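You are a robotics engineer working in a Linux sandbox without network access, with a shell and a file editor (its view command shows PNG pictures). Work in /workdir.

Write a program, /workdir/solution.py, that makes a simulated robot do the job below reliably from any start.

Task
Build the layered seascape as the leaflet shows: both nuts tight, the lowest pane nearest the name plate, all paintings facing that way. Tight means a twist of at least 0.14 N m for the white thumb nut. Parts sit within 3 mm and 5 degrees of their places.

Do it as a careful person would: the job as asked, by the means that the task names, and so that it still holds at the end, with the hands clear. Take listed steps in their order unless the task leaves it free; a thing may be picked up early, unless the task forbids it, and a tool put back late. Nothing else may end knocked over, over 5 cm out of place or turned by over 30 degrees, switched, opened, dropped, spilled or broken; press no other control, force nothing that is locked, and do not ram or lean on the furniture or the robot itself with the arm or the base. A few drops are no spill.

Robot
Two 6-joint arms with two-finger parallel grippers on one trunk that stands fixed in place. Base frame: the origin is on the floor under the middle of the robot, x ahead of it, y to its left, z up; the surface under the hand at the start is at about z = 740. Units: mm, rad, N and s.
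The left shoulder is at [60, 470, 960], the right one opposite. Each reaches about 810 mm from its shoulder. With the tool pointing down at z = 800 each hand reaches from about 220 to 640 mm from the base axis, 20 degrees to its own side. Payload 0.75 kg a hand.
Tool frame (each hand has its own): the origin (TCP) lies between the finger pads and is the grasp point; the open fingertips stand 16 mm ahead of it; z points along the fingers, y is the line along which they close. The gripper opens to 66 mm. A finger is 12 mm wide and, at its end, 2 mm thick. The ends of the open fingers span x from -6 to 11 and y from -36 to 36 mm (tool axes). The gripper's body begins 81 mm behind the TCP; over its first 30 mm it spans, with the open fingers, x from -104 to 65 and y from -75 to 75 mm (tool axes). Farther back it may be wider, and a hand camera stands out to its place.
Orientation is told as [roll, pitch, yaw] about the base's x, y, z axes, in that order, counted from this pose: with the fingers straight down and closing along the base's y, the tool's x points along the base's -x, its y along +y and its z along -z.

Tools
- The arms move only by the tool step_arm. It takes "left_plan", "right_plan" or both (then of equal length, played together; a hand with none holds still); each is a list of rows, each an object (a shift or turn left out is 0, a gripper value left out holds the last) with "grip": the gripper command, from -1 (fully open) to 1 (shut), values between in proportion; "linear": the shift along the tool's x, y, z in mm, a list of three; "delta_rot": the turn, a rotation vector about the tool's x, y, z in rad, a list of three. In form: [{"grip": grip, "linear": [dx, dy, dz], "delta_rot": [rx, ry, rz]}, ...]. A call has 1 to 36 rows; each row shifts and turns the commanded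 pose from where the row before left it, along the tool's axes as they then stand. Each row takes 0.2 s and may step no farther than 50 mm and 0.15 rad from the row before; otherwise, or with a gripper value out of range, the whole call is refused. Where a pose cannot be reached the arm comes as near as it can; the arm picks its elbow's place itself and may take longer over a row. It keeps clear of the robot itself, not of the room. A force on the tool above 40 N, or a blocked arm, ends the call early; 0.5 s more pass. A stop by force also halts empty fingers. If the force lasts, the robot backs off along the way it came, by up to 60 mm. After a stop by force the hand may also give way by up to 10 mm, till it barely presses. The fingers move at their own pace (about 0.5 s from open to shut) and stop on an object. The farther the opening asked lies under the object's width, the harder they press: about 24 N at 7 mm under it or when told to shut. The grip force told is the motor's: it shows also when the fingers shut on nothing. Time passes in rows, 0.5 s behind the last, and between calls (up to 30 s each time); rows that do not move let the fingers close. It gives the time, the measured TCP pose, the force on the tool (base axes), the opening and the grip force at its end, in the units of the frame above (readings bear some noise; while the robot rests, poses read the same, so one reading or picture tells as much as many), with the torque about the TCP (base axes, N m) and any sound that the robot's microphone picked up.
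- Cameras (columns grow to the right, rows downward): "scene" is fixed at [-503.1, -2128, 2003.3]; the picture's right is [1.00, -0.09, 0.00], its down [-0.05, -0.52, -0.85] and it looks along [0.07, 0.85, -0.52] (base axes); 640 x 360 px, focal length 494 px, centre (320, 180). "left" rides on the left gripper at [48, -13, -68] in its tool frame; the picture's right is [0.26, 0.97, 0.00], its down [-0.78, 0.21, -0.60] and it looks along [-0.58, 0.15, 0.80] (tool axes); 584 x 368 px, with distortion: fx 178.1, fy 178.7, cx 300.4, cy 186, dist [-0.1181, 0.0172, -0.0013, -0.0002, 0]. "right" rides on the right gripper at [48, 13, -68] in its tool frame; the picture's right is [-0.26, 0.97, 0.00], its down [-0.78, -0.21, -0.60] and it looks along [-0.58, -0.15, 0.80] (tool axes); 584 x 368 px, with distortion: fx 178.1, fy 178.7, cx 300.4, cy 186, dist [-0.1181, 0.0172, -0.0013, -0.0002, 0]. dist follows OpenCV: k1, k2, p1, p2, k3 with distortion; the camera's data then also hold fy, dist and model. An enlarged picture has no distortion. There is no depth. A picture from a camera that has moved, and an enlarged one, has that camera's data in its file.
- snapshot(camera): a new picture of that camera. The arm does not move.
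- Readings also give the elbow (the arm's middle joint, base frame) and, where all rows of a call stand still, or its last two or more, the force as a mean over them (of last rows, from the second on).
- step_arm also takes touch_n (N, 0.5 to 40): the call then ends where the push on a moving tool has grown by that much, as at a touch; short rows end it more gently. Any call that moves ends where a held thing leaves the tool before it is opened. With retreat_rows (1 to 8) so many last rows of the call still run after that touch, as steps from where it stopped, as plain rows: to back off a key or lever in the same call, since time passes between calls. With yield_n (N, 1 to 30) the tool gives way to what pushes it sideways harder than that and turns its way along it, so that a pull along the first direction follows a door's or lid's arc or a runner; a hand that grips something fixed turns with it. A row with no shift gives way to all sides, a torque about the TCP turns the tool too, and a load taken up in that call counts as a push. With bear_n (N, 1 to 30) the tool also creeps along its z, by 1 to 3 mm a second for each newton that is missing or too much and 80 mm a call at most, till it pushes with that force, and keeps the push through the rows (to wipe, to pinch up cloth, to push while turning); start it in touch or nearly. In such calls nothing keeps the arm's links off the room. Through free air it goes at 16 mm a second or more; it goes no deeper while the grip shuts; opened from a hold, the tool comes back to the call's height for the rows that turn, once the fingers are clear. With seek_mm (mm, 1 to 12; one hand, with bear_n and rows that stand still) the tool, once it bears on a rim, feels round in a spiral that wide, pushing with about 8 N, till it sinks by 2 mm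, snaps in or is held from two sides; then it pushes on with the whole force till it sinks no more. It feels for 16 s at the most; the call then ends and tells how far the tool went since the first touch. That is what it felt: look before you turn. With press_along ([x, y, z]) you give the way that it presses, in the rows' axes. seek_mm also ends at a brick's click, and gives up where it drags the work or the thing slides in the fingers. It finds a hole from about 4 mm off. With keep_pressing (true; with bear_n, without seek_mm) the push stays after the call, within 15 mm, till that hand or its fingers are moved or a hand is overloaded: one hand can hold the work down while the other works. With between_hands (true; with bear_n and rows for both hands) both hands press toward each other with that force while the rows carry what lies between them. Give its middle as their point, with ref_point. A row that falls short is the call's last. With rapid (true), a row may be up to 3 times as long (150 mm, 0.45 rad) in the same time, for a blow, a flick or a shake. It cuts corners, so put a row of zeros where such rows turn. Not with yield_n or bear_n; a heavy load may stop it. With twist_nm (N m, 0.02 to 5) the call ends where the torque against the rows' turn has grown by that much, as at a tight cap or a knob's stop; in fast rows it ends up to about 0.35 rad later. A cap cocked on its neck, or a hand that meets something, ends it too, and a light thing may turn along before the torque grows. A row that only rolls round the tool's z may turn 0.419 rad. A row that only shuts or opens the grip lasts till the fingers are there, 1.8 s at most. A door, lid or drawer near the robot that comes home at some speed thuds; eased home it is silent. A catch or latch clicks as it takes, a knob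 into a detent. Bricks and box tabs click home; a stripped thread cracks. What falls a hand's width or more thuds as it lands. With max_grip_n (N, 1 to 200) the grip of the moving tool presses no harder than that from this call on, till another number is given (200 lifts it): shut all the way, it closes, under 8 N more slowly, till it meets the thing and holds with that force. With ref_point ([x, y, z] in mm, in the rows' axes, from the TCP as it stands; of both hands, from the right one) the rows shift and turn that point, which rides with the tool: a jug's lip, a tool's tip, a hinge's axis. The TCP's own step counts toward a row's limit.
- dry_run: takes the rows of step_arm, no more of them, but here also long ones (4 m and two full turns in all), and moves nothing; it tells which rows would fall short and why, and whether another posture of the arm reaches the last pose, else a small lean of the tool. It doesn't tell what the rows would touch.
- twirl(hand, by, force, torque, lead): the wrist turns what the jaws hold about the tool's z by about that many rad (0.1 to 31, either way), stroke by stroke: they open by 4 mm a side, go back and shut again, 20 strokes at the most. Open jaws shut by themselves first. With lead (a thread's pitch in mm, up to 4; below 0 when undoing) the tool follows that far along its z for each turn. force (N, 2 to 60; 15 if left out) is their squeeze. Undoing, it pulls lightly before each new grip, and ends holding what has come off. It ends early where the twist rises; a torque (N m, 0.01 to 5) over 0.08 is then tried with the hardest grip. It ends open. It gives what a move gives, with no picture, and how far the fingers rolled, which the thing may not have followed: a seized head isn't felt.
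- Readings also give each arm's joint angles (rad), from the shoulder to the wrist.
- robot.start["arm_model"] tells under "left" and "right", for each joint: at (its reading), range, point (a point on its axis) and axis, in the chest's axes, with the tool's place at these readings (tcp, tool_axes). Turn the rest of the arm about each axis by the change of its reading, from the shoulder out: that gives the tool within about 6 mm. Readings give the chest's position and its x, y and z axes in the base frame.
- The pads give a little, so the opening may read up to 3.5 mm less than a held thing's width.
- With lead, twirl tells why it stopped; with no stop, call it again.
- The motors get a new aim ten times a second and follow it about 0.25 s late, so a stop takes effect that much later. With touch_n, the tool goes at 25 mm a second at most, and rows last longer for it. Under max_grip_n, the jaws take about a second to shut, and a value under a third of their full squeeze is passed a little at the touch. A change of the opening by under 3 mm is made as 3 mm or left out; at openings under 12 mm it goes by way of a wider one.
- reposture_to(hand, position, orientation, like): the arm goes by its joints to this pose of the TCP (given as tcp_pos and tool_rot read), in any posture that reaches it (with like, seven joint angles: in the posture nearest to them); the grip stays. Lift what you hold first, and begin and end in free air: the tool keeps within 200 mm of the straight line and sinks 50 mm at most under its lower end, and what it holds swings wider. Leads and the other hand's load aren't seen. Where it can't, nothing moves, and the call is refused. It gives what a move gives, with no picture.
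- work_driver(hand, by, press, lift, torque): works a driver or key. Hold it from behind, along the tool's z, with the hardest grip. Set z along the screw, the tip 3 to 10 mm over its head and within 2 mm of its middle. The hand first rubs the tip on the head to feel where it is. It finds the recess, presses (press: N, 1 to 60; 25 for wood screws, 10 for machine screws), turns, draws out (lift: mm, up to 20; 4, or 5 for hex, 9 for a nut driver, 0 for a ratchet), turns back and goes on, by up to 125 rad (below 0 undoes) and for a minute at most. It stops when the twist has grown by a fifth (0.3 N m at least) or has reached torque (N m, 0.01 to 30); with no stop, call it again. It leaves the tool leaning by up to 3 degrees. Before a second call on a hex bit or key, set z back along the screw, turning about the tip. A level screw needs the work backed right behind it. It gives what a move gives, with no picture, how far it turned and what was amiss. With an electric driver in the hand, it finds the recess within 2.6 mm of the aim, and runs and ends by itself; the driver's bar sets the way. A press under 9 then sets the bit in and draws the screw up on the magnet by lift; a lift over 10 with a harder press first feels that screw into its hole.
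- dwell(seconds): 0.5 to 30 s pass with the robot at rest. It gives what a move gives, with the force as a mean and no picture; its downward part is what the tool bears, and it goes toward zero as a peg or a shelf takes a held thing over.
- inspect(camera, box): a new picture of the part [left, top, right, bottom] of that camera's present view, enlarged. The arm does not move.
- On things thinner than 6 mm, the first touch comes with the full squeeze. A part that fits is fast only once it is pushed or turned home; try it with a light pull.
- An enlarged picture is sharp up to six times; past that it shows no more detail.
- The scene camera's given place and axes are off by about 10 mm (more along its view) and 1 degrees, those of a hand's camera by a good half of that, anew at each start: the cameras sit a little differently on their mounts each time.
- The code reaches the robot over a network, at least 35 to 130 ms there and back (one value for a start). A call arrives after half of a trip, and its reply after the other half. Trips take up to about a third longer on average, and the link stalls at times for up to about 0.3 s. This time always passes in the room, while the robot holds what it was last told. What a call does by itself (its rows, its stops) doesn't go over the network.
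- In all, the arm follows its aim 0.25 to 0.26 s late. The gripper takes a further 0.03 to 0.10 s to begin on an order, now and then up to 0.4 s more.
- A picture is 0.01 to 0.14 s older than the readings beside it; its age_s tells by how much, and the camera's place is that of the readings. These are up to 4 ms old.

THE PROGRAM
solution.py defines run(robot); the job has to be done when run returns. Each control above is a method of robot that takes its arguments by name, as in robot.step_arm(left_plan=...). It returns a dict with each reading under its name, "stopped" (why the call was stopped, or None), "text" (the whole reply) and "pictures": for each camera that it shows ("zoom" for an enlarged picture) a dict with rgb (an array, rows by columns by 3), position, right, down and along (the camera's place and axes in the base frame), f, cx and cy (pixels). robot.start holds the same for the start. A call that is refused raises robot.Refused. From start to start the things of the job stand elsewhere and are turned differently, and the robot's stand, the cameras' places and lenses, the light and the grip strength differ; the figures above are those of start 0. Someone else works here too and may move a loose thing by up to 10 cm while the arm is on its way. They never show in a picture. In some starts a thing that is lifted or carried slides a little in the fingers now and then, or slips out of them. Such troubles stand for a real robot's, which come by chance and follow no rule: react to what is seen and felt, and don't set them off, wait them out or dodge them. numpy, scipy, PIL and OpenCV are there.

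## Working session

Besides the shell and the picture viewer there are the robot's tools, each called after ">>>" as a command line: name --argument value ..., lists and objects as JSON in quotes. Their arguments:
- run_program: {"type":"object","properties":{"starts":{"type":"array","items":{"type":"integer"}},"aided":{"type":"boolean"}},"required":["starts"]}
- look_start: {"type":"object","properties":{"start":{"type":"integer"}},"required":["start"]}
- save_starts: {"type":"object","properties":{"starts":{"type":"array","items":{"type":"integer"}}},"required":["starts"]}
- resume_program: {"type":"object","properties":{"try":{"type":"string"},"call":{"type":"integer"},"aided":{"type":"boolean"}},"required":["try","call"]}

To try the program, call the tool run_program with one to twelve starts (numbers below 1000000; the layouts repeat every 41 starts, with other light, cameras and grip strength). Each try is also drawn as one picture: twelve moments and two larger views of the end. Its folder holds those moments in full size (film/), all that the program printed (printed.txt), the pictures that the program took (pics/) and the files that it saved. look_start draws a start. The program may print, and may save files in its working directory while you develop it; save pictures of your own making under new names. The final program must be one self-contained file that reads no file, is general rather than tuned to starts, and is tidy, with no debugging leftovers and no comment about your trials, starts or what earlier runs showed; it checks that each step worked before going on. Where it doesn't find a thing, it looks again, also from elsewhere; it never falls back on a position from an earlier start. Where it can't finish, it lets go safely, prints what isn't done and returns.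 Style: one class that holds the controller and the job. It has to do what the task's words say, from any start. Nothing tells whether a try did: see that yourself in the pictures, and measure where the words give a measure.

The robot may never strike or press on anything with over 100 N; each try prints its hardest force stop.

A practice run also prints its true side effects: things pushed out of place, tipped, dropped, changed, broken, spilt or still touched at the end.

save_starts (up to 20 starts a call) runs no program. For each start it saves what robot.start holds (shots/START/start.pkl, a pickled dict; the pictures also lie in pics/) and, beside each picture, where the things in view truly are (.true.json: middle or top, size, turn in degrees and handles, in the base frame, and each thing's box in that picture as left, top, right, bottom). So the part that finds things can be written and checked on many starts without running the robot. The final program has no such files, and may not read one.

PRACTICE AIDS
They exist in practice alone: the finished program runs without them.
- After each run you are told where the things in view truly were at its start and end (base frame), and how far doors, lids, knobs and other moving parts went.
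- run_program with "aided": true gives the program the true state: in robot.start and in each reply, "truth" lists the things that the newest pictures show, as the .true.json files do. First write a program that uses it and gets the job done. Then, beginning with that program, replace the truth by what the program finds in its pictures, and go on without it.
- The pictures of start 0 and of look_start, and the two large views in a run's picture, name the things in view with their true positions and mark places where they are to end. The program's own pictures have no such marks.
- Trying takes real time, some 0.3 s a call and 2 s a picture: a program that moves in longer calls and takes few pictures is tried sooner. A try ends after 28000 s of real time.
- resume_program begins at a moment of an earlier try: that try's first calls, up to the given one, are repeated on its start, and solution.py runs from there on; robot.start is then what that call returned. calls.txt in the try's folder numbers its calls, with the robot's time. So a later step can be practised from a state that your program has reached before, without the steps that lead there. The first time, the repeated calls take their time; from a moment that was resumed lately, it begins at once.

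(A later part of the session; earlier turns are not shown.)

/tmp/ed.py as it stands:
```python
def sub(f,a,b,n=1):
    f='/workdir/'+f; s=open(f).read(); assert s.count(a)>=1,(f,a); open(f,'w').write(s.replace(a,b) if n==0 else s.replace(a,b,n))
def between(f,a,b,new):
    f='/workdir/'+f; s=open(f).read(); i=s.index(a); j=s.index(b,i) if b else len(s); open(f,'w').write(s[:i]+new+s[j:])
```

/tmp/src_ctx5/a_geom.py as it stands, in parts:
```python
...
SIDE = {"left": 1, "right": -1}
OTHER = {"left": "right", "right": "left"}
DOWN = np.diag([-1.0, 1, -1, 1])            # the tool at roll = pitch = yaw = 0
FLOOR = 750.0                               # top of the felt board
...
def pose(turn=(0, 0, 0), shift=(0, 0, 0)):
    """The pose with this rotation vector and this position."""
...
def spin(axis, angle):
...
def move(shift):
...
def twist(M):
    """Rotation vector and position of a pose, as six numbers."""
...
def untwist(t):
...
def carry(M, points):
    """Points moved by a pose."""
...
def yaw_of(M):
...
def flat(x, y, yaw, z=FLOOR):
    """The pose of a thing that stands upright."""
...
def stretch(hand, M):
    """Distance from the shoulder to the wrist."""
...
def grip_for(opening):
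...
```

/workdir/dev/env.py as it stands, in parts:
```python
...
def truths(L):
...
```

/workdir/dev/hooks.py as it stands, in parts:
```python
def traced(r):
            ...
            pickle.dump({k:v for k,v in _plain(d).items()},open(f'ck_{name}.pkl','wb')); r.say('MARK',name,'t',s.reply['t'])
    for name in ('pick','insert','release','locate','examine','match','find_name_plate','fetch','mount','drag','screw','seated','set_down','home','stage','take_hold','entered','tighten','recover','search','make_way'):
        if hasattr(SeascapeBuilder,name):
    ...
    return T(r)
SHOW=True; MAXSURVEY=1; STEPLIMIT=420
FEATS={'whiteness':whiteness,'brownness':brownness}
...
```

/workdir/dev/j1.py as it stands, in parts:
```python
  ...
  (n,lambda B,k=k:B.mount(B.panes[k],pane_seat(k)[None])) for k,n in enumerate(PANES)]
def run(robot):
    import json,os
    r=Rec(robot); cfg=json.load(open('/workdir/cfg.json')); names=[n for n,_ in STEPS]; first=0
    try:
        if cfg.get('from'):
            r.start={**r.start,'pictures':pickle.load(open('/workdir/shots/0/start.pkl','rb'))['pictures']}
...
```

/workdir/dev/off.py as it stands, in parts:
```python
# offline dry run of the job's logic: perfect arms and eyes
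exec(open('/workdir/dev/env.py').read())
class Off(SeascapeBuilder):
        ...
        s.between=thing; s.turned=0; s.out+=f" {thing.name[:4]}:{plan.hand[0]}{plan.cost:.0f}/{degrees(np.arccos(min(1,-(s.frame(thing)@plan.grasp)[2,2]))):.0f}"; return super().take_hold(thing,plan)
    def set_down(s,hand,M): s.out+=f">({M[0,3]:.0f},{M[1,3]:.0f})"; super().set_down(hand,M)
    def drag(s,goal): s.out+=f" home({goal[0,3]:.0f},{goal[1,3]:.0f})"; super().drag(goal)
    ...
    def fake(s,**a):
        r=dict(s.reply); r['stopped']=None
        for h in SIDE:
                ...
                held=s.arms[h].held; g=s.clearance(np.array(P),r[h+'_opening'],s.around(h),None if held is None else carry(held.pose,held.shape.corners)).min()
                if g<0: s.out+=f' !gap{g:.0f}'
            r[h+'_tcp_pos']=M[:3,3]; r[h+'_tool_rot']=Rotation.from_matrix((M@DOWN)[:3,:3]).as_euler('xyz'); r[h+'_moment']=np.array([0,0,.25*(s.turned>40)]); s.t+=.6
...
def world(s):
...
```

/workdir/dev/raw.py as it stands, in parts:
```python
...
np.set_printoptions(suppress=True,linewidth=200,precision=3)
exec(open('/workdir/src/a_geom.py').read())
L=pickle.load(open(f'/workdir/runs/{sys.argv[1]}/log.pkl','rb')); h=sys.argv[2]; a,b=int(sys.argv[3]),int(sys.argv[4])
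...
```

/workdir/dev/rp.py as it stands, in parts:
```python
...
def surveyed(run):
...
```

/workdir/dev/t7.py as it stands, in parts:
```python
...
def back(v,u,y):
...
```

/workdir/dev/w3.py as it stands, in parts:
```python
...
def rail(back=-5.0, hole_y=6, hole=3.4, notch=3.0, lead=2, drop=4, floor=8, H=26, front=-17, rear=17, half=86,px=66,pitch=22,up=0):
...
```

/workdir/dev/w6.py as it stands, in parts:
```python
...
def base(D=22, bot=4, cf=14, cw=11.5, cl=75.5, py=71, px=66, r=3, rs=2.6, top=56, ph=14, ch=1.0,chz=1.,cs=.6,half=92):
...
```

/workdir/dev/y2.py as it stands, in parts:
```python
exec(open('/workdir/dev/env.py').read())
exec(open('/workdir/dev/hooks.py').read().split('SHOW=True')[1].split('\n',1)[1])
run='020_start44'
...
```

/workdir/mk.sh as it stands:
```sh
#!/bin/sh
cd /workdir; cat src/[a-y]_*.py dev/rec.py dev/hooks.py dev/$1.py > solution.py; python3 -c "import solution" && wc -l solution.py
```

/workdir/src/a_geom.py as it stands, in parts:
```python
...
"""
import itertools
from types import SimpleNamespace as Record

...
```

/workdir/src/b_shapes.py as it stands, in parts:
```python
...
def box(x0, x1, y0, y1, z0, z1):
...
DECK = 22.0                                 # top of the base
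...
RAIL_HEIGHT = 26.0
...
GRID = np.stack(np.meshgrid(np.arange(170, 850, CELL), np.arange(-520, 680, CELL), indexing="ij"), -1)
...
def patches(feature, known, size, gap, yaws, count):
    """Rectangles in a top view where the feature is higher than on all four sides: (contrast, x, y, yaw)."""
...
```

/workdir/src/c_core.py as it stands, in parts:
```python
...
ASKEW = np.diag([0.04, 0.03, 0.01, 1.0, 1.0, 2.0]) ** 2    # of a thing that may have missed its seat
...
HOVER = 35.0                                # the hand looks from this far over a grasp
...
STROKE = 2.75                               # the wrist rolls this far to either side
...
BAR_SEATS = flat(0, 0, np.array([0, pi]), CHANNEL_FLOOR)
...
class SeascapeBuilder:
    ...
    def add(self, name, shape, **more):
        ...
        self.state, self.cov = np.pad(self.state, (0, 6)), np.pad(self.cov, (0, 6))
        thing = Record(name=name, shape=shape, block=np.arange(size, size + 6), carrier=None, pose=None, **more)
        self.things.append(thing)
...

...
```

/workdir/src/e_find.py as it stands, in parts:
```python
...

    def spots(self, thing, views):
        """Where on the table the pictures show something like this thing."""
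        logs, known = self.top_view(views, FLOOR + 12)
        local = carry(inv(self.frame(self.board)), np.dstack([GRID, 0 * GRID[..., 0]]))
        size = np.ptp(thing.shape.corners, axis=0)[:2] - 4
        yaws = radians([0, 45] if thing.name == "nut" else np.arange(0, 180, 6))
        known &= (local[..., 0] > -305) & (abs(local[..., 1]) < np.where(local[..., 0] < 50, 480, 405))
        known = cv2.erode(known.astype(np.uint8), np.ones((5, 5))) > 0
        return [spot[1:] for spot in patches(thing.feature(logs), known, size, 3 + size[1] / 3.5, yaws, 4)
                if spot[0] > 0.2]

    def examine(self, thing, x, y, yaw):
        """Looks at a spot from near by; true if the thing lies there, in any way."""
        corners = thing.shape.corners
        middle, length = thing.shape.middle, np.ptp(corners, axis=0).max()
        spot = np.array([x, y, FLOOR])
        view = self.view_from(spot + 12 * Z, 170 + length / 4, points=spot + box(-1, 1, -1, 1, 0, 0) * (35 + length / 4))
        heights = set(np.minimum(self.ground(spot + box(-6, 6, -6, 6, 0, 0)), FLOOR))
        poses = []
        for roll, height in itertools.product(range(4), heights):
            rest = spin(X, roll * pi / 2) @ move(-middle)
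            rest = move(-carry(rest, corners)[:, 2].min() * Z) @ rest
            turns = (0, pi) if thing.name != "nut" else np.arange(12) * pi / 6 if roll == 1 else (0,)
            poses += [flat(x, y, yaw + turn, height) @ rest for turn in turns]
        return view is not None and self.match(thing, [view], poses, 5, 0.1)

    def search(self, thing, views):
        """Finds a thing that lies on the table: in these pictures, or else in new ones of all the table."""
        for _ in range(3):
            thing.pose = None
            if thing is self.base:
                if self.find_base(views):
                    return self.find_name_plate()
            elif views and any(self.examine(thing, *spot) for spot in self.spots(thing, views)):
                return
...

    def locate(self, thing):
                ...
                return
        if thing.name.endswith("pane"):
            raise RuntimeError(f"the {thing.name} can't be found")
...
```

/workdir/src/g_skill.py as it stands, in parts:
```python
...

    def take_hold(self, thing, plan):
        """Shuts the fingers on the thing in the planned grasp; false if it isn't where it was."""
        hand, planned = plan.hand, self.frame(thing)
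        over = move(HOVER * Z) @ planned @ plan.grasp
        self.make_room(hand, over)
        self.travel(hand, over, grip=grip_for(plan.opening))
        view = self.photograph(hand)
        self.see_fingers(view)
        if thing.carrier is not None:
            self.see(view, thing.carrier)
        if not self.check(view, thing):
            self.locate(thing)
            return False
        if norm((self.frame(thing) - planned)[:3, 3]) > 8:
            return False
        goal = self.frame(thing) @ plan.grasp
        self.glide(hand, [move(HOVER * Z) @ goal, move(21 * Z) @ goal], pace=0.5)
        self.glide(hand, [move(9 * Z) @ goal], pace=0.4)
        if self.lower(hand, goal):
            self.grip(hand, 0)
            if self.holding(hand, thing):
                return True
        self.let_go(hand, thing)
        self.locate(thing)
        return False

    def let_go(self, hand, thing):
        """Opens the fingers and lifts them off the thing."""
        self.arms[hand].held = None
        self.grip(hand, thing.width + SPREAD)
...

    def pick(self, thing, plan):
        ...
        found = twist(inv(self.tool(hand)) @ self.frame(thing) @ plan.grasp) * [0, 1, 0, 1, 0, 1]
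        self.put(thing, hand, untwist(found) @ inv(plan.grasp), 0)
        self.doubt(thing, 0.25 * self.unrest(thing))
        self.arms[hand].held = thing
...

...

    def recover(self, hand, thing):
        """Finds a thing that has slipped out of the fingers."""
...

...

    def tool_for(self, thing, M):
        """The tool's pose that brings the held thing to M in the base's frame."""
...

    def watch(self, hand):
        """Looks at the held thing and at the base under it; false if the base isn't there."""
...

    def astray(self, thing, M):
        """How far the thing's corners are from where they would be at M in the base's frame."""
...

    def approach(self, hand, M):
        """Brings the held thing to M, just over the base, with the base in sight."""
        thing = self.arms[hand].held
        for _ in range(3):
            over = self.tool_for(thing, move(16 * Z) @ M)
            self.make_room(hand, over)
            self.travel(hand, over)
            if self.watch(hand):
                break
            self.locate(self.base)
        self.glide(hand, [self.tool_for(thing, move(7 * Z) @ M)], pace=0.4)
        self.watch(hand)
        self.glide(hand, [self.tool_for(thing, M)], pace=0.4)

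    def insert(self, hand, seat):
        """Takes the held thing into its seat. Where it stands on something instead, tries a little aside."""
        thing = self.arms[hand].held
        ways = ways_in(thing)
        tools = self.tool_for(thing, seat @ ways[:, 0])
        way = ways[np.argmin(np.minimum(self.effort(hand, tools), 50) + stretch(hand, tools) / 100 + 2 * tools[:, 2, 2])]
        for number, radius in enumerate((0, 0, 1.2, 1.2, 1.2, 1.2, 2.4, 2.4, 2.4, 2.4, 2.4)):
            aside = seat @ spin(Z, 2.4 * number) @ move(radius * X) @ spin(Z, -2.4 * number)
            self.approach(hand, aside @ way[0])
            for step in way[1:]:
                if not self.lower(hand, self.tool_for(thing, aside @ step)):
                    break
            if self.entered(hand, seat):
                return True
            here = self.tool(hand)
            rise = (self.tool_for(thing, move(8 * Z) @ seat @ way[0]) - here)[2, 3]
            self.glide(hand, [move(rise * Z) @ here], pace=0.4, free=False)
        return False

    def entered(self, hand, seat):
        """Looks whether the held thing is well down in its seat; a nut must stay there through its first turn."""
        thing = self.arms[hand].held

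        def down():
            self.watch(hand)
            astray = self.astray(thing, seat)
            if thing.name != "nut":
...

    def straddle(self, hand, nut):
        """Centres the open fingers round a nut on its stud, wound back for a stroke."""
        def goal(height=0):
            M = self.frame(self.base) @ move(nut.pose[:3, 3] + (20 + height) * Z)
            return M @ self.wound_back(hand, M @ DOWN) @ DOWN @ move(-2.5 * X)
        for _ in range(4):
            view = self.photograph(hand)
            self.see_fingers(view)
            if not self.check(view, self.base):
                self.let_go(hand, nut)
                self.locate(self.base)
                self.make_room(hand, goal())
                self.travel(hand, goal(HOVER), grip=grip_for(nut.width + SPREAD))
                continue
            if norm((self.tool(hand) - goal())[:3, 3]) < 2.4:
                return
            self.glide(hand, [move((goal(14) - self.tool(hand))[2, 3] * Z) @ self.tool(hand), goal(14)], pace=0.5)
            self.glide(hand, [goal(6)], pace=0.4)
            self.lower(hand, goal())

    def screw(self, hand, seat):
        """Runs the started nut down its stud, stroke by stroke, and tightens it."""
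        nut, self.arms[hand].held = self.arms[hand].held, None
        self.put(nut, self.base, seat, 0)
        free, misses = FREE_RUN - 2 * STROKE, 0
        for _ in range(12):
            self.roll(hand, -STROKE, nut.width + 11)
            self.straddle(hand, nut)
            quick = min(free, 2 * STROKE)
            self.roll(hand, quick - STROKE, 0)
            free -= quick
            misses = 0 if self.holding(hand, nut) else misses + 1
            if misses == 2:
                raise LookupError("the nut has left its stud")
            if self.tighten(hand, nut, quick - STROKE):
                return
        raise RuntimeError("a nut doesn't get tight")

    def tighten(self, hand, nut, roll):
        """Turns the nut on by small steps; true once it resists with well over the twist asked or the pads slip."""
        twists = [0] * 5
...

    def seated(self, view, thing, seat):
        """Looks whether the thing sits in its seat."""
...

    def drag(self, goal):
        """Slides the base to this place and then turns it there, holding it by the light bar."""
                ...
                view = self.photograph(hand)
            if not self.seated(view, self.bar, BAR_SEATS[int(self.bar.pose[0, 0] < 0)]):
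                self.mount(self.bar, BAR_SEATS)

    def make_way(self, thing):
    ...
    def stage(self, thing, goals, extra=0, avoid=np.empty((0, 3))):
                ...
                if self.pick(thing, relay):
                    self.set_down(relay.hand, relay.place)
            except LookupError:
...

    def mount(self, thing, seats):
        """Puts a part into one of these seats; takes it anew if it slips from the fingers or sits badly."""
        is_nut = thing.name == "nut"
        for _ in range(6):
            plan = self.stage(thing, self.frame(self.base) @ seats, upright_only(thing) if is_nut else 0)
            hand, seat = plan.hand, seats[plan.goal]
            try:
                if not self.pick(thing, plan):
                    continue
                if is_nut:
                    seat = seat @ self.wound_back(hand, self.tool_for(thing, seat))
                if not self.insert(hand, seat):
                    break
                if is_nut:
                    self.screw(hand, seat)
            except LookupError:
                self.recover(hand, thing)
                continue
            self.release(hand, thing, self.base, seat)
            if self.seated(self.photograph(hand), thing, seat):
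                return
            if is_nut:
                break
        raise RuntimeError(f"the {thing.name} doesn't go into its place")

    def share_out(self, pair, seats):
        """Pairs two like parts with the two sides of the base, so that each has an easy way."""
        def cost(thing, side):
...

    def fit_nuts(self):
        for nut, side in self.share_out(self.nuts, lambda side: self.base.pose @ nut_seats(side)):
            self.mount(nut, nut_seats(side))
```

```bash
cd /workdir && cat > /tmp/p2.py <<'E'
exec(open('/tmp/ed.py').read())
C,D,E,F,G,B=('src/c_core.py','src/d_motion.py','src/e_find.py','src/f_plan.py','src/g_skill.py','src/b_shapes.py')
between(E,"    def spots(","    def search(",'''    def spots(self, thing, views):
        """Where the pictures show something like this thing, on the table or else on the base: x, y, yaw, height."""
        points = np.dstack([GRID, 0 * GRID[..., 0]])
        local = carry(inv(self.frame(self.board)), points)
        on_table = (local[..., 0] > -305) & (abs(local[..., 1]) < np.where(local[..., 0] < 50, 480, 405))
        on_base = (abs(carry(inv(self.base.pose), points)[..., :2]) < 115).all(2)
        size = np.ptp(thing.shape.corners, axis=0)[:2] - 4
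        yaws = radians([0, 45] if thing.name == "nut" else np.arange(0, 180, 6))
        twins = [self.frame(other)[:2, 3] for other in self.things
                 if other is not thing and other.name == thing.name and self.known(other)]
        for height, area, least, count in ((0, on_table, 0.05, 5), (DECK, on_base, 0.2, 2),
                                           (DECK + RAIL_HEIGHT, on_base, 0.2, 2)):
            logs, known = self.top_view(views, FLOOR + height + 12)
            known = cv2.erode((known & area).astype(np.uint8), np.ones((5, 5))) > 0
            for contrast, x, y, yaw in patches(thing.feature(logs), known, size, 3 + size[1] / 3.5, yaws, count):
                if contrast > least and all(norm(twin - (x, y)) > 20 for twin in twins):
                    yield x, y, yaw, FLOOR + height

    def examine(self, thing, x, y, yaw, height):
        """Looks at a spot from near by; true if the thing lies there, in any way."""
        corners = thing.shape.corners
        middle, length = thing.shape.middle, np.ptp(corners, axis=0).max()
        spot = np.array([x, y, height])
        view = self.view_from(spot + 12 * Z, 170 + length / 4, points=spot + box(-1, 1, -1, 1, 0, 0) * (35 + length / 4))
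        heights = {height} if height > FLOOR else set(np.minimum(self.ground(spot + box(-6, 6, -6, 6, 0, 0)), FLOOR))
        poses = []
        for roll, height in itertools.product(range(4), heights):
            rest = spin(X, roll * pi / 2) @ move(-middle)
            rest = move(-carry(rest, corners)[:, 2].min() * Z) @ rest
            turns = (0, pi) if thing.name != "nut" else np.arange(12) * pi / 6 if roll == 1 else (0,)
            poses += [flat(x, y, yaw + turn, height) @ rest for turn in turns]
        return view is not None and self.match(thing, [view], poses, 5, 0.1)

''')

between(G,"    def take_hold(","    def let_go(",'''    def take_hold(self, thing, plan):
        """Shuts the fingers on the thing in the planned grasp; false if it isn't where it was or the grasp fails."""
        hand, planned = plan.hand, self.frame(thing)
        over = move(HOVER * Z) @ planned @ plan.grasp
        self.make_room(hand, over)
        self.sync(hand)
        if not self.travel(hand, over, grip=grip_for(plan.opening)):
            return False
        view = self.photograph(hand)
        self.see_fingers(view)
        if thing.carrier is not None:
            self.see(view, thing.carrier)
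        if not self.check(view, thing):
            self.locate(thing)
            return False
        if norm((self.frame(thing) - planned)[:3, 3]) > 8:
            return False
        goal = self.frame(thing) @ plan.grasp
        self.glide(hand, [move(HOVER * Z) @ goal, move(21 * Z) @ goal], pace=0.5)
        if self.glide(hand, [move(9 * Z) @ goal], pace=0.4) and self.lower(hand, goal):
            self.grip(hand, 0)
            if self.holding(hand, thing):
                return True
        self.arms[hand].failed.append(goal)
        self.let_go(hand, thing)
        self.locate(thing)
        return False

''')
sub(G,'''        self.put(thing, hand, untwist(found) @ inv(plan.grasp), 0)
''','''        thing.origin, thing.grasp = (thing.carrier, thing.pose), plan.grasp
        self.put(thing, hand, untwist(found) @ inv(plan.grasp), 0)
''')
between(G,"    def recover(","    def tool_for(",'''    def recover(self, hand, thing, seat=None):
        """Finds a thing that has slipped out of the fingers, first in its holder or seat if it was over that."""
        M = self.frame(thing)
        places = [(None, flat(*M[:2, 3], yaw_of(M))), thing.origin] + ([] if seat is None else [(self.base, seat)])
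        near = [place for place in places if norm((self.frame(place[0]) @ place[1] - M)[:2, 3]) < 15]
        self.release(hand, thing, *near[-1])
        self.locate(thing)

    def set_down(self, hand, carrier, M):
        """Stands the held thing at M in this carrier's frame."""
        def tool(height):
            return move(height * Z) @ self.frame(carrier) @ M @ inv(thing.pose)
        thing = self.arms[hand].held
        self.make_room(hand, tool(0))
        self.travel(hand, tool(26))
        view = self.photograph(hand)
        if carrier is not None:
            self.see(view, carrier)
        self.check(view, thing)
        self.glide(hand, [tool(14)], pace=0.4)
        if not self.lower(hand, tool(-0.5)):
            self.lower(hand, tool(-0.5), (1, 4))
        self.release(hand, thing, carrier, M)
        if not self.check(self.photograph(hand), thing):
            self.locate(thing)

''')
between(G,"    def watch(","    def astray(",'''    def post_watcher(self, hand):
        """Sets the other hand where it sees the face of the held pane, which this hand sees only edge on."""
        pane = self.arms[hand].held
        toward = self.base.pose[:3, :3] @ (1, 0.7 * SIDE[hand], -0.8)
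        found = self.lookout(carry(self.frame(pane), 1.4 * pane.shape.middle), 210, toward, self.around(OTHER[hand]))
        if found is not None:
            self.travel(*found, grip=-1)

    def watch(self, hand, thing, motion):
        """Looks at the base and at the thing over it or in it; tells of each whether it is there."""
        views = [self.photograph(hand)]
        if thing.kind == "pane":
            points = np.vstack([carry(self.frame(part), part.shape.corners) for part in (thing, self.base)])
            views.insert(0, self.photograph(OTHER[hand], points))
        return self.see_in(views, self.base, self.unrest(self.base)), self.see_in(views, thing, motion)

''')
between(G,"    def approach(","    def straddle(",'''    def approach(self, hand, M):
        """Brings the held thing to M, just over the base, with the base in sight."""
        thing = self.arms[hand].held
        for _ in range(3):
            over = self.tool_for(thing, move(16 * Z) @ M)
            arriving = norm((over - self.tool(hand))[:2, 3]) > 45
            if arriving:
                self.make_room(hand, over)
            self.travel(hand, over)
            if arriving and thing.kind == "pane":
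                self.post_watcher(hand)
            if self.watch(hand, thing, self.unrest(thing))[0]:
                break
            self.locate(self.base)
        self.glide(hand, [self.tool_for(thing, move(7 * Z) @ M)], pace=0.4)
        self.watch(hand, thing, self.unrest(thing))
        self.glide(hand, [self.tool_for(thing, M)], pace=0.4)

    def easiest_way(self, hand, seat):
        """The way in that suits the arm; if the thing has turned in the fingers, the one that turns it back."""
        thing = self.arms[hand].held
        ways = seat @ ways_in(thing)
        tools = self.tool_for(thing, ways[:, 0])
        turned = norm(twist(inv(self.frame(self.base) @ seat @ thing.grasp) @ tools)[:, :3], axis=1)
        return ways[np.argmin(np.minimum(self.effort(hand, tools), 50) + stretch(hand, tools) / 100
                              + 2 * tools[:, 2, 2] + 12 * turned)]

    def insert(self, hand, seat):
        """Takes the held thing into its seat. Where it stands on something instead, tries a little aside."""
        thing = self.arms[hand].held
        for number, radius in enumerate((0, 0, 0, 1.5, 1.5, 1.5, 2.5, 2.5, 2.5)):
            aside = move(radius * carry(spin(Z, 2.4 * number), X))
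            way = aside @ self.easiest_way(hand, seat)
            self.approach(hand, way[0])
            for step, row in zip(way[1:], thing.way[1:]):
                goal = self.tool_for(thing, step)
                if not (self.lower(hand, goal, row[5:]) or self.lower(hand, goal, (3, 4))):
                    break
            if self.entered(hand, seat):
                return True
            here = self.tool(hand)
            rise = (self.tool_for(thing, move(8 * Z) @ way[0]) - here)[2, 3]
            self.glide(hand, [move(rise * Z) @ here], pace=0.4, free=False)
        return False

    def entered(self, hand, seat):
        """Looks whether the held thing is well down in its seat; a nut must stay there through its first turn."""
        thing = self.arms[hand].held

        def down():
            self.watch(hand, thing, self.unrest(thing))
            astray = self.astray(thing, seat)
            if thing.kind != "nut":
                return astray[:, 2].max() < thing.short
            return astray[:, 2].mean() < thing.short and norm(astray[:, :2].mean(0)) < 3
        if not down():
            return False
        if thing.kind == "nut":
            self.roll(hand, STROKE)
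            if not down():
                self.roll(hand, -STROKE)
                return False
        return True

    def review(self, hand, thing):
        """Looks at a thing just left in the base."""
        if not all(self.watch(hand, thing, ASKEW)):
            self.locate(thing)

    def sits(self, thing, seat, above=0):
        """Whether the thing is in this seat, or at most so far above it."""
        astray = self.astray(thing, seat)
        astray[:, 2] -= np.clip(astray[:, 2].mean(), 0, above)
        return thing.carrier is self.base and norm(astray.mean(0)) < 2.2 + above / 3 and abs(astray).max() < 4 + above / 3

''')
between(G,"    def straddle(","    def tighten(",'''    def straddle(self, hand, nut):
        """Centres the open fingers round a nut on its stud, wound back for a stroke."""
        def goal(height=0):
            M = self.frame(self.base) @ move(nut.pose[:3, 3] + (20 + height) * Z)
            return M @ self.wound_back(hand, M @ DOWN) @ DOWN @ move(-2.5 * X)
        for _ in range(4):
            if norm((self.tool(hand) - goal())[:3, 3]) > 25:
                self.make_room(hand, goal())
                self.travel(hand, goal(HOVER), grip=grip_for(nut.width + 11))
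            view = self.photograph(hand)
            self.see_fingers(view)
            if not self.check(view, self.base):
                self.let_go(hand, nut)
                self.locate(self.base)
                continue
            if norm((self.tool(hand) - goal())[:3, 3]) < 2.4:
                return
            self.glide(hand, [move((goal(14) - self.tool(hand))[2, 3] * Z) @ self.tool(hand), goal(14)], pace=0.5)
            self.glide(hand, [goal(6)], pace=0.4)
            self.lower(hand, goal())

    def screw(self, nut, seat):
        """Runs the started nut down its stud, stroke by stroke; true once it is tight on the rail."""
        at = self.frame(self.base) @ seat[None]
        hand = min(SIDE, key=lambda hand: (self.efforts(hand, nut, at) + upright_only(nut)).min())
        free = min(FREE_RUN - 2 * STROKE, 2 * pi * (self.astray(nut, seat)[:, 2].mean() + 1))
        self.put(nut, self.base, seat, 0)
        tight, misses = False, 0
        for _ in range(10):
            self.straddle(hand, nut)
            quick = np.clip(free, 0, 2 * STROKE)
            self.roll(hand, quick - STROKE, 0)
            free -= quick
            misses = 0 if self.holding(hand, nut) else misses + 1
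            tight = self.tighten(hand, nut, quick - STROKE)
            if tight or misses == 2:
                break
            self.roll(hand, -STROKE, nut.width + 11)
        self.release(hand, nut, self.base, seat)
        self.review(hand, nut)
        return tight and self.sits(nut, seat, 1)

''')
between(G,"    def seated(","    def drag(","")
sub(G,'''            if not self.seated(view, self.bar, BAR_SEATS[int(self.bar.pose[0, 0] < 0)]):
                self.mount(self.bar, BAR_SEATS)
''','''            if not self.see(view, self.bar, ASKEW):
                self.locate(self.bar)
            self.mount(self.bar, BAR_SEATS)
''')
sub(G,"self.set_down(relay.hand, relay.place)","self.set_down(relay.hand, None, relay.place)")
between(G,"    def mount(","    def share_out(",'''    def mount(self, thing, seats):
        """Puts a part into one of these seats; takes it anew if it slips from the fingers or sits badly.

        A nut is only started on its stud.
        """
        is_nut = thing.kind == "nut"
        for _ in range(10):
            if any(self.sits(thing, seat, 6 * is_nut) for seat in seats):
                return
            plan = self.stage(thing, self.frame(self.base) @ seats, upright_only(thing) if is_nut else 0)
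            hand, seat = plan.hand, seats[plan.goal]
            left_at = move(5.5 * is_nut * Z) @ seat
            try:
                if not self.pick(thing, plan):
                    continue
                if is_nut:
                    seat = seat @ self.wound_back(hand, self.tool_for(thing, seat))
                if self.insert(hand, seat):
                    self.release(hand, thing, self.base, left_at)
                    self.review(hand, thing)
                else:
                    self.set_down(hand, *thing.origin)
            except LookupError:
                self.recover(hand, thing, left_at)
        raise RuntimeError(f"the {thing.name} doesn't go into its place")

''')
between(G,"    def fit_nuts(",None,'''    def fit_nuts(self):
        for nut, side in self.share_out(self.nuts, lambda side: self.base.pose @ nut_seats(side)):
            seats = nut_seats(side)
            for _ in range(4):
                self.mount(nut, seats)
                if self.screw(nut, min(seats, key=lambda seat: norm(seat - nut.pose))):
                    break
            else:
                raise RuntimeError("a nut doesn't get tight")

    def give_up(self):
        """Stands what is held back where it came from."""
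        for hand, arm in self.arms.items():
            thing = arm.held
            if thing is not None:
                with contextlib.suppress(Exception):
                    self.set_down(hand, *thing.origin)
                arm.held = None
            self.grip(hand, 66)

    def build(self):
        """The steps of the leaflet, in their order."""
        steps = [("finding the parts", self.find_all),
                 ("the light bar", functools.partial(self.mount, self.bar, BAR_SEATS)),
                 ("the rails", self.fit_rails),
                 ("bringing the base within reach", self.bring_base_near),
                 ("the nuts", self.fit_nuts)]
        steps += [("the " + pane.name, functools.partial(self.mount, pane, pane_seat(number)[None]))
                  for number, pane in enumerate(self.panes)]
        for number, (_, step) in enumerate(steps):
            try:
                step()
            except Exception as trouble:
                print(f"Stopped: {trouble}. Not done: {', '.join(name for name, _ in steps[number:])}.")
                self.give_up()
                break
        else:
            print("The seascape is built.")
        for hand in SIDE:
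            self.withdraw(hand)
''')
sub('src/a_geom.py',"import itertools\n","import contextlib\nimport functools\nimport itertools\n")
sub(C,"thing = Record(name=name, shape=shape, block=np.arange(size, size + 6), carrier=None, pose=None, **more)",
 "thing = Record(name=name, kind=name.split()[-1], shape=shape, block=np.arange(size, size + 6),\n                       carrier=None, pose=None, **more)")
import re
for f in (E,F,G):
    s=open('/workdir/'+f).read(); s=s.replace('thing.name == "nut"','thing.kind == "nut"').replace('thing.name != "nut"','thing.kind != "nut"').replace('thing.name.endswith("pane")','thing.kind == "pane"'); open('/workdir/'+f,'w').write(s)
open('/workdir/src/z_run.py','w').write('''

def run(robot):
    SeascapeBuilder(robot).build()
''')
sub('dev/hooks.py',"'seated',","'review','post_watcher',")
sub('dev/off.py',"def set_down(s,hand,M): s.out+=f\">({M[0,3]:.0f},{M[1,3]:.0f})\"; super().set_down(hand,M)","def set_down(s,hand,c,M): s.out+=f\">({M[0,3]:.0f},{M[1,3]:.0f})\"; super().set_down(hand,c,M)\n    def screw(s,nut,seat): s.turned=5; return super().screw(nut,seat)\n    def post_watcher(s,hand):\n        super().post_watcher(hand); a=s.arms[OTHER[hand]]; c=(s.tool(OTHER[hand])@a.wide.mount)[:3,3]; d=carry(inv(s.base.pose),c); s.out+=f'[{d[0]:.0f},{d[1]:.0f},{d[2]:.0f}]' if os.environ.get('W') else ''")
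sub('dev/off.py',"r['stopped']=None","r['stopped']=None; r['text']=''")
E
python3 /tmp/p2.py && echo ok && export OMP_NUM_THREADS=1 && (W=1 python3 dev/off.py 0 5 & W=1 python3 dev/off.py 37 9; wait)
```

```text
ok
37  ligh:r1/32 rail:l2/8 rail:r4/32 nut:l1/0>(432,372) home(452,77) base:l0/24 base:l0/0 base:l0/0 home(424,17) base:l0/16 base:l2/0 nut:r0/0 nut:l0/0 sand:r0/24[-212,97,225] surf:l0/0[-184,-105,233] wave:r0/16 !gap-3[-168,95,241] boat:l0/16[-140,-103,250] ligh:l1/24[-118,-102,258] hill:r2/32[-89,95,280] suns:l7/48[-74,-101,275] sim 795 cpu 9
0  ligh:l2/24 rail:l0/16 rail:r4/16>(355,-30) rail:r1/32 nut:r0/8>(355,-150) nut:l1/8>(355,170) home(427,15) base:l1/40 nut:r0/0 nut:l0/0 sand:r-0/8[-209,108,219] surf:l0/8[-187,-107,227] wave:r0/16[-165,106,235] boat:l0/16[-143,-106,244] ligh:l0/24[-121,-105,252] hill:r3/40[-99,104,261] suns:l7/48[-77,-112,269] sim 818 cpu 11
9  ligh:l-0/8 rail:l0/8 rail:l2/32 nut:l0/8>(303,272) nut:l1/8>(382,275) home(381,90) base:l-0/8 nut:l0/0 nut:l0/0 sand:r0/16[-204,97,235] surf:l0/0[-203,-94,216] wave:r1/24[-160,95,252] boat:l0/0[-147,-100,244] ligh:l0/0[-125,-100,252] hill:r2/40 !gap-8[-94,92,277] suns:l0/8[-81,-98,269] sim 742 cpu 9
5  ligh:l4/32 rail:l2/16 rail:r1/24 hill:r5/40 WAY nut:r13/32>(358,-170) home(427,11) base:l2/40 nut:r0/0 nut:l0/0 sand:r-0/8[-207,111,219] surf:l0/8[-189,-105,227] wave:r0/16[-163,109,235] boat:l0/16[-145,-103,244] ligh:l0/24[-123,-102,252] hill:r3/32[-95,90,277] suns:l5/40[-79,-100,269] sim 779 cpu 8
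```

```bash
cd /workdir && export OMP_NUM_THREADS=1 && sed -i "s|if g<0: s.out+=f' !gap{g:.0f}'|if g<0: G=s.clearance(np.array(P),r[h+'_opening'],s.around(h),None if held is None else carry(held.pose,held.shape.corners)); s.out+=f' !gap{g:.0f}{h[0]}{\"H\" if held else \"\"}@{P[G.argmin()][:3,3].round()}{G.argmin()}/{len(G)}'|" dev/off.py && (python3 dev/off.py $(seq 0 19) > /tmp/o1 & python3 dev/off.py $(seq 20 39) > /tmp/o2; wait); cat /tmp/o1 /tmp/o2 | grep -E '!|FAIL|Error' | sed -E 's/ ligh:.*(sand:)/ \1/' | cut -c1-330; wc -l /tmp/o1 /tmp/o2
```

```text
4  sand:r-0/8 surf:l0/8 wave:r0/16 boat:l0/16 ligh:l0/24 hill:r2/40 suns:l10/56 sim 721 cpu 6
9  sand:r0/16 surf:l0/0 wave:r1/24 boat:l0/0 ligh:l0/0 hill:r2/40 !gap-8l@[403.  89. 911.]0/13 suns:l0/8 sim 742 cpu 8
20  sand:r0/16 surf:l0/0 wave:r1/24 boat:l0/0 ligh:l0/0 hill:r2/40 !gap-7l@[386. 105. 911.]0/14 suns:l0/0 sim 739 cpu 8
23  sand:r-0/8 surf:l0/0 wave:r0/16 boat:l0/8 ligh:l0/8 hill:r1/24 !gap-5l@[415.  36. 910.]0/13 suns:l0/24 sim 732 cpu 8
28  sand:r-0/8 surf:l0/0 wave:r0/16 boat:l0/0 ligh:l0/0 hill:r1/32 !gap-8l@[392.  52. 911.]0/13 suns:l0/8 sim 712 cpu 7
37  sand:r0/24 surf:l0/0 wave:r0/16 !gap-3l@[381.  28. 875.]0/16 boat:l0/16 ligh:l1/24 hill:r2/32 suns:l7/48 sim 795 cpu 8
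  20 /tmp/o1
  20 /tmp/o2
  40 total
```

```bash
cd /workdir && export OMP_NUM_THREADS=1 && cat > /tmp/t.py <<'E'
import sys; sys.argv=['x']
exec(open('/workdir/dev/off.py').read().split("if __name__")[0])
B=world(9)
for h in SIDE: B.withdraw(h)
B.mount(B.bar,BAR_SEATS); B.fit_rails(); B.bring_base_near(); B.fit_nuts()
for k,p in enumerate(B.panes[:5]): B.mount(p,pane_seat(k)[None])
ot=B.travel
def tr(hand,goal,grip=None):
    s=B.tool(hand); print('travel',hand,s[:3,3],'->',goal[:3,3],grip,B.opening(hand),'gap',B.clearance(s[None],B.opening(hand),B.around(hand)),B.clearance(s[None],B.opening(hand),B.obstacles())); return ot(hand,goal,grip)
B.travel=tr
B.mount(B.panes[5],pane_seat(5)[None])
E
python3 /tmp/t.py
```

```text
travel left [402.98  89.4  911.  ] -> [ 300.  330. 1000.] None 21.0 gap [-7.75] [15.8]
travel right [309.88  51.27 987.2 ] -> [ 593.19 -171.21  886.97] 0.36363636363636365 66 gap [82.02] [82.02]
travel right [ 593.19 -171.21  886.97] -> [425.78  67.04 923.79] None 4 gap [91.57] [91.57]
travel left [ 300.  330. 1000.] -> [ 360.13  146.22 1009.56] -1 21.0 gap [238.8] [238.8]
```

```bash
cd /workdir && export OMP_NUM_THREADS=1 && python3 - <<'E'
exec(open('/tmp/ed.py').read())
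sub('src/g_skill.py','''        found = self.lookout(carry(self.frame(pane), 1.4 * pane.shape.middle), 210, toward, self.around(OTHER[hand]))
''','''        swept = np.vstack([self.around(OTHER[hand]) + self.base.pose[:3, :3] @ (-12, y, 0) for y in (-60, 0, 60)])
        found = self.lookout(carry(self.frame(pane), 1.4 * pane.shape.middle), 220, toward, swept)
''')
E
(W=1 python3 dev/off.py 9 20 23 > /tmp/o1 & W=1 python3 dev/off.py 37 28 0 > /tmp/o2; wait); cat /tmp/o1 /tmp/o2 | sed -E 's/ ligh:.*(sand:)/ \1/' | cut -c1-330
cat > /tmp/t.py <<'E'
exec(open('/workdir/dev/rp.py').read())
for run in ('022_start60','022_start79'):
    B,V,R=surveyed(run)
    print(run,[(round(float(x)),round(float(y)),h) for x,y,yaw,h in B.spots(B.nuts[0],V)], {tuple(t['centre']) for t in truths(R.L) if 'nut' in t['name']})
    logs,known=B.top_view(V,FLOOR+12); 
    im=np.exp(logs).clip(0,255).astype(np.uint8)*known[...,None]; 
    if run.endswith('60'): cv2.imwrite('/tmp/m.png',cv2.resize(im[::-1,::-1,::-1],None,fx=2,fy=2))
E
python3 /tmp/t.py
```

```text
9  sand:r0/16[-209,136,317] surf:l0/0[-224,-136,293] wave:r1/24[-164,95,264] boat:l0/0[-200,-137,284] ligh:l0/0[-143,-88,256] hill:r2/40[-100,97,283] suns:l0/8[-134,-135,309] sim 742 cpu 8
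20  sand:r0/16[-218,155,296] surf:l0/0[-196,-155,304] wave:r1/24[-172,112,241] boat:l0/0[-163,-78,258] ligh:l0/0[-140,-94,256] hill:r2/40[-106,109,266] suns:l0/0[-96,-92,273] sim 740 cpu 8
23  sand:r-0/8[-236,136,296] surf:l0/0[-222,-143,289] wave:r0/16[-165,90,266] boat:l0/8[-154,-95,258] ligh:l0/8[-132,-94,267] hill:r1/24[-145,120,326] suns:l0/24[-88,-92,283] sim 752 cpu 9
37  sand:r0/24[-265,132,266] surf:l0/0[-235,-143,275] wave:r0/16[-221,130,283] boat:l0/16[-138,-116,258] ligh:l1/24[-126,-99,269] hill:r2/32[-89,129,265] suns:l7/48[-81,-106,280] sim 806 cpu 8
28  sand:r-0/8[-207,138,317] surf:l0/0[-237,-157,259] wave:r0/16[-207,133,298] boat:l0/0[-202,-134,284] ligh:l0/0[-144,-85,256] hill:r1/32[-100,117,266] suns:l0/8[-100,-83,273] sim 710 cpu 6
0  sand:r-0/8[-261,147,258] surf:l0/8[-239,-146,267] wave:r0/16[-217,145,275] boat:l0/16[-163,-78,258] ligh:l0/24[-141,-77,267] hill:r3/40[-106,109,266] suns:l7/48[-97,-85,283] sim 824 cpu 11
022_start60 [(418, 358, 750.0), (318, -78, 750.0), (315, -15, 750.0), (315, -35, 750.0), (315, -58, 750.0), (452, 68, 772.0), (555, 0, 798.0), (482, -15, 798.0)] {(417.0, 356.0, 759.0), (641.0, -267.0, 759.0)}
022_start79 [(380, 375, 750.0), (320, -140, 750.0), (335, 18, 750.0), (318, -15, 750.0), (285, -72, 750.0), (470, -28, 798.0), (428, -28, 798.0)] {(338.0, -171.0, 903.0), (323.0, -139.0, 759.0), (339.0, -173.0, 764.0), (387.0, 379.0, 751.0), (387.0, 379.0, 786.0), (324.0, -139.0, 759.0), (337.0, -171.0, 783.0), (338.0, -171.0, 769.0), (386.0, 379.0, 750.0), (339.0, -173.0, 759.0), (324.0, -140.0, 760.0)}
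```

View /tmp/m.png

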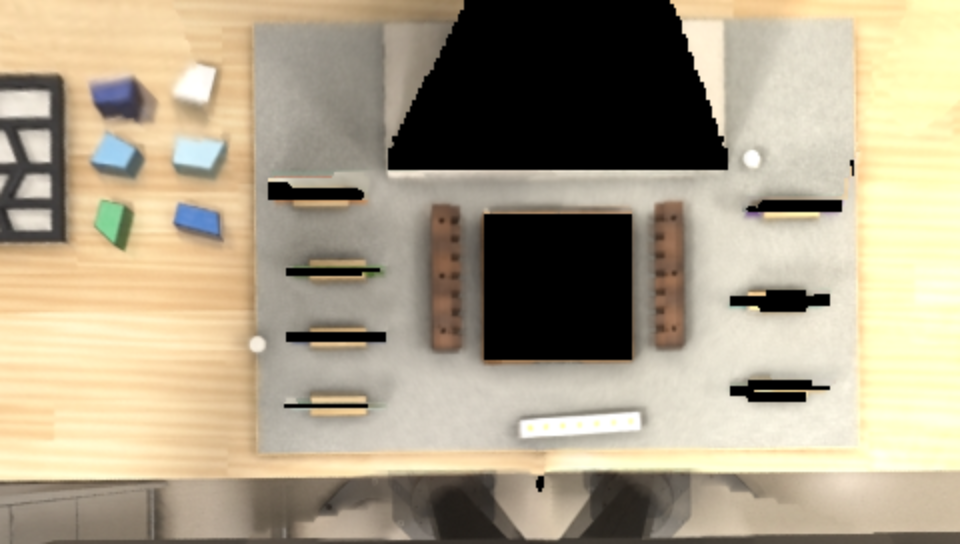

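```bash
cd /workdir && export OMP_NUM_THREADS=1 && cat > /tmp/t.py <<'E'
exec(open('/workdir/dev/rp.py').read())
B,V,R=surveyed('022_start60')
t=[t for t in truths(R.L) if t['name']=='light bar'][0]
B.put(B.bar,None,flat(*t['centre'][:2],radians(t['yaw']+90)),0)
print([(round(float(x)),round(float(y)),h) for x,y,yaw,h in B.spots(B.nuts[0],V)])
E
python3 /tmp/t.py; echo '{"to":"sunset"}' > cfg.json; sed -i 's/MAXSURVEY=1; STEPLIMIT=420/MAXSURVEY=2; STEPLIMIT=480/' dev/hooks.py; ./mk.sh j1
```

```text
[(418, 358, 750.0), (650, -260, 750.0), (515, 92, 750.0), (540, 92, 750.0), (470, 92, 750.0), (452, 68, 772.0), (555, 0, 798.0), (482, -15, 798.0)]
1881 solution.py
```

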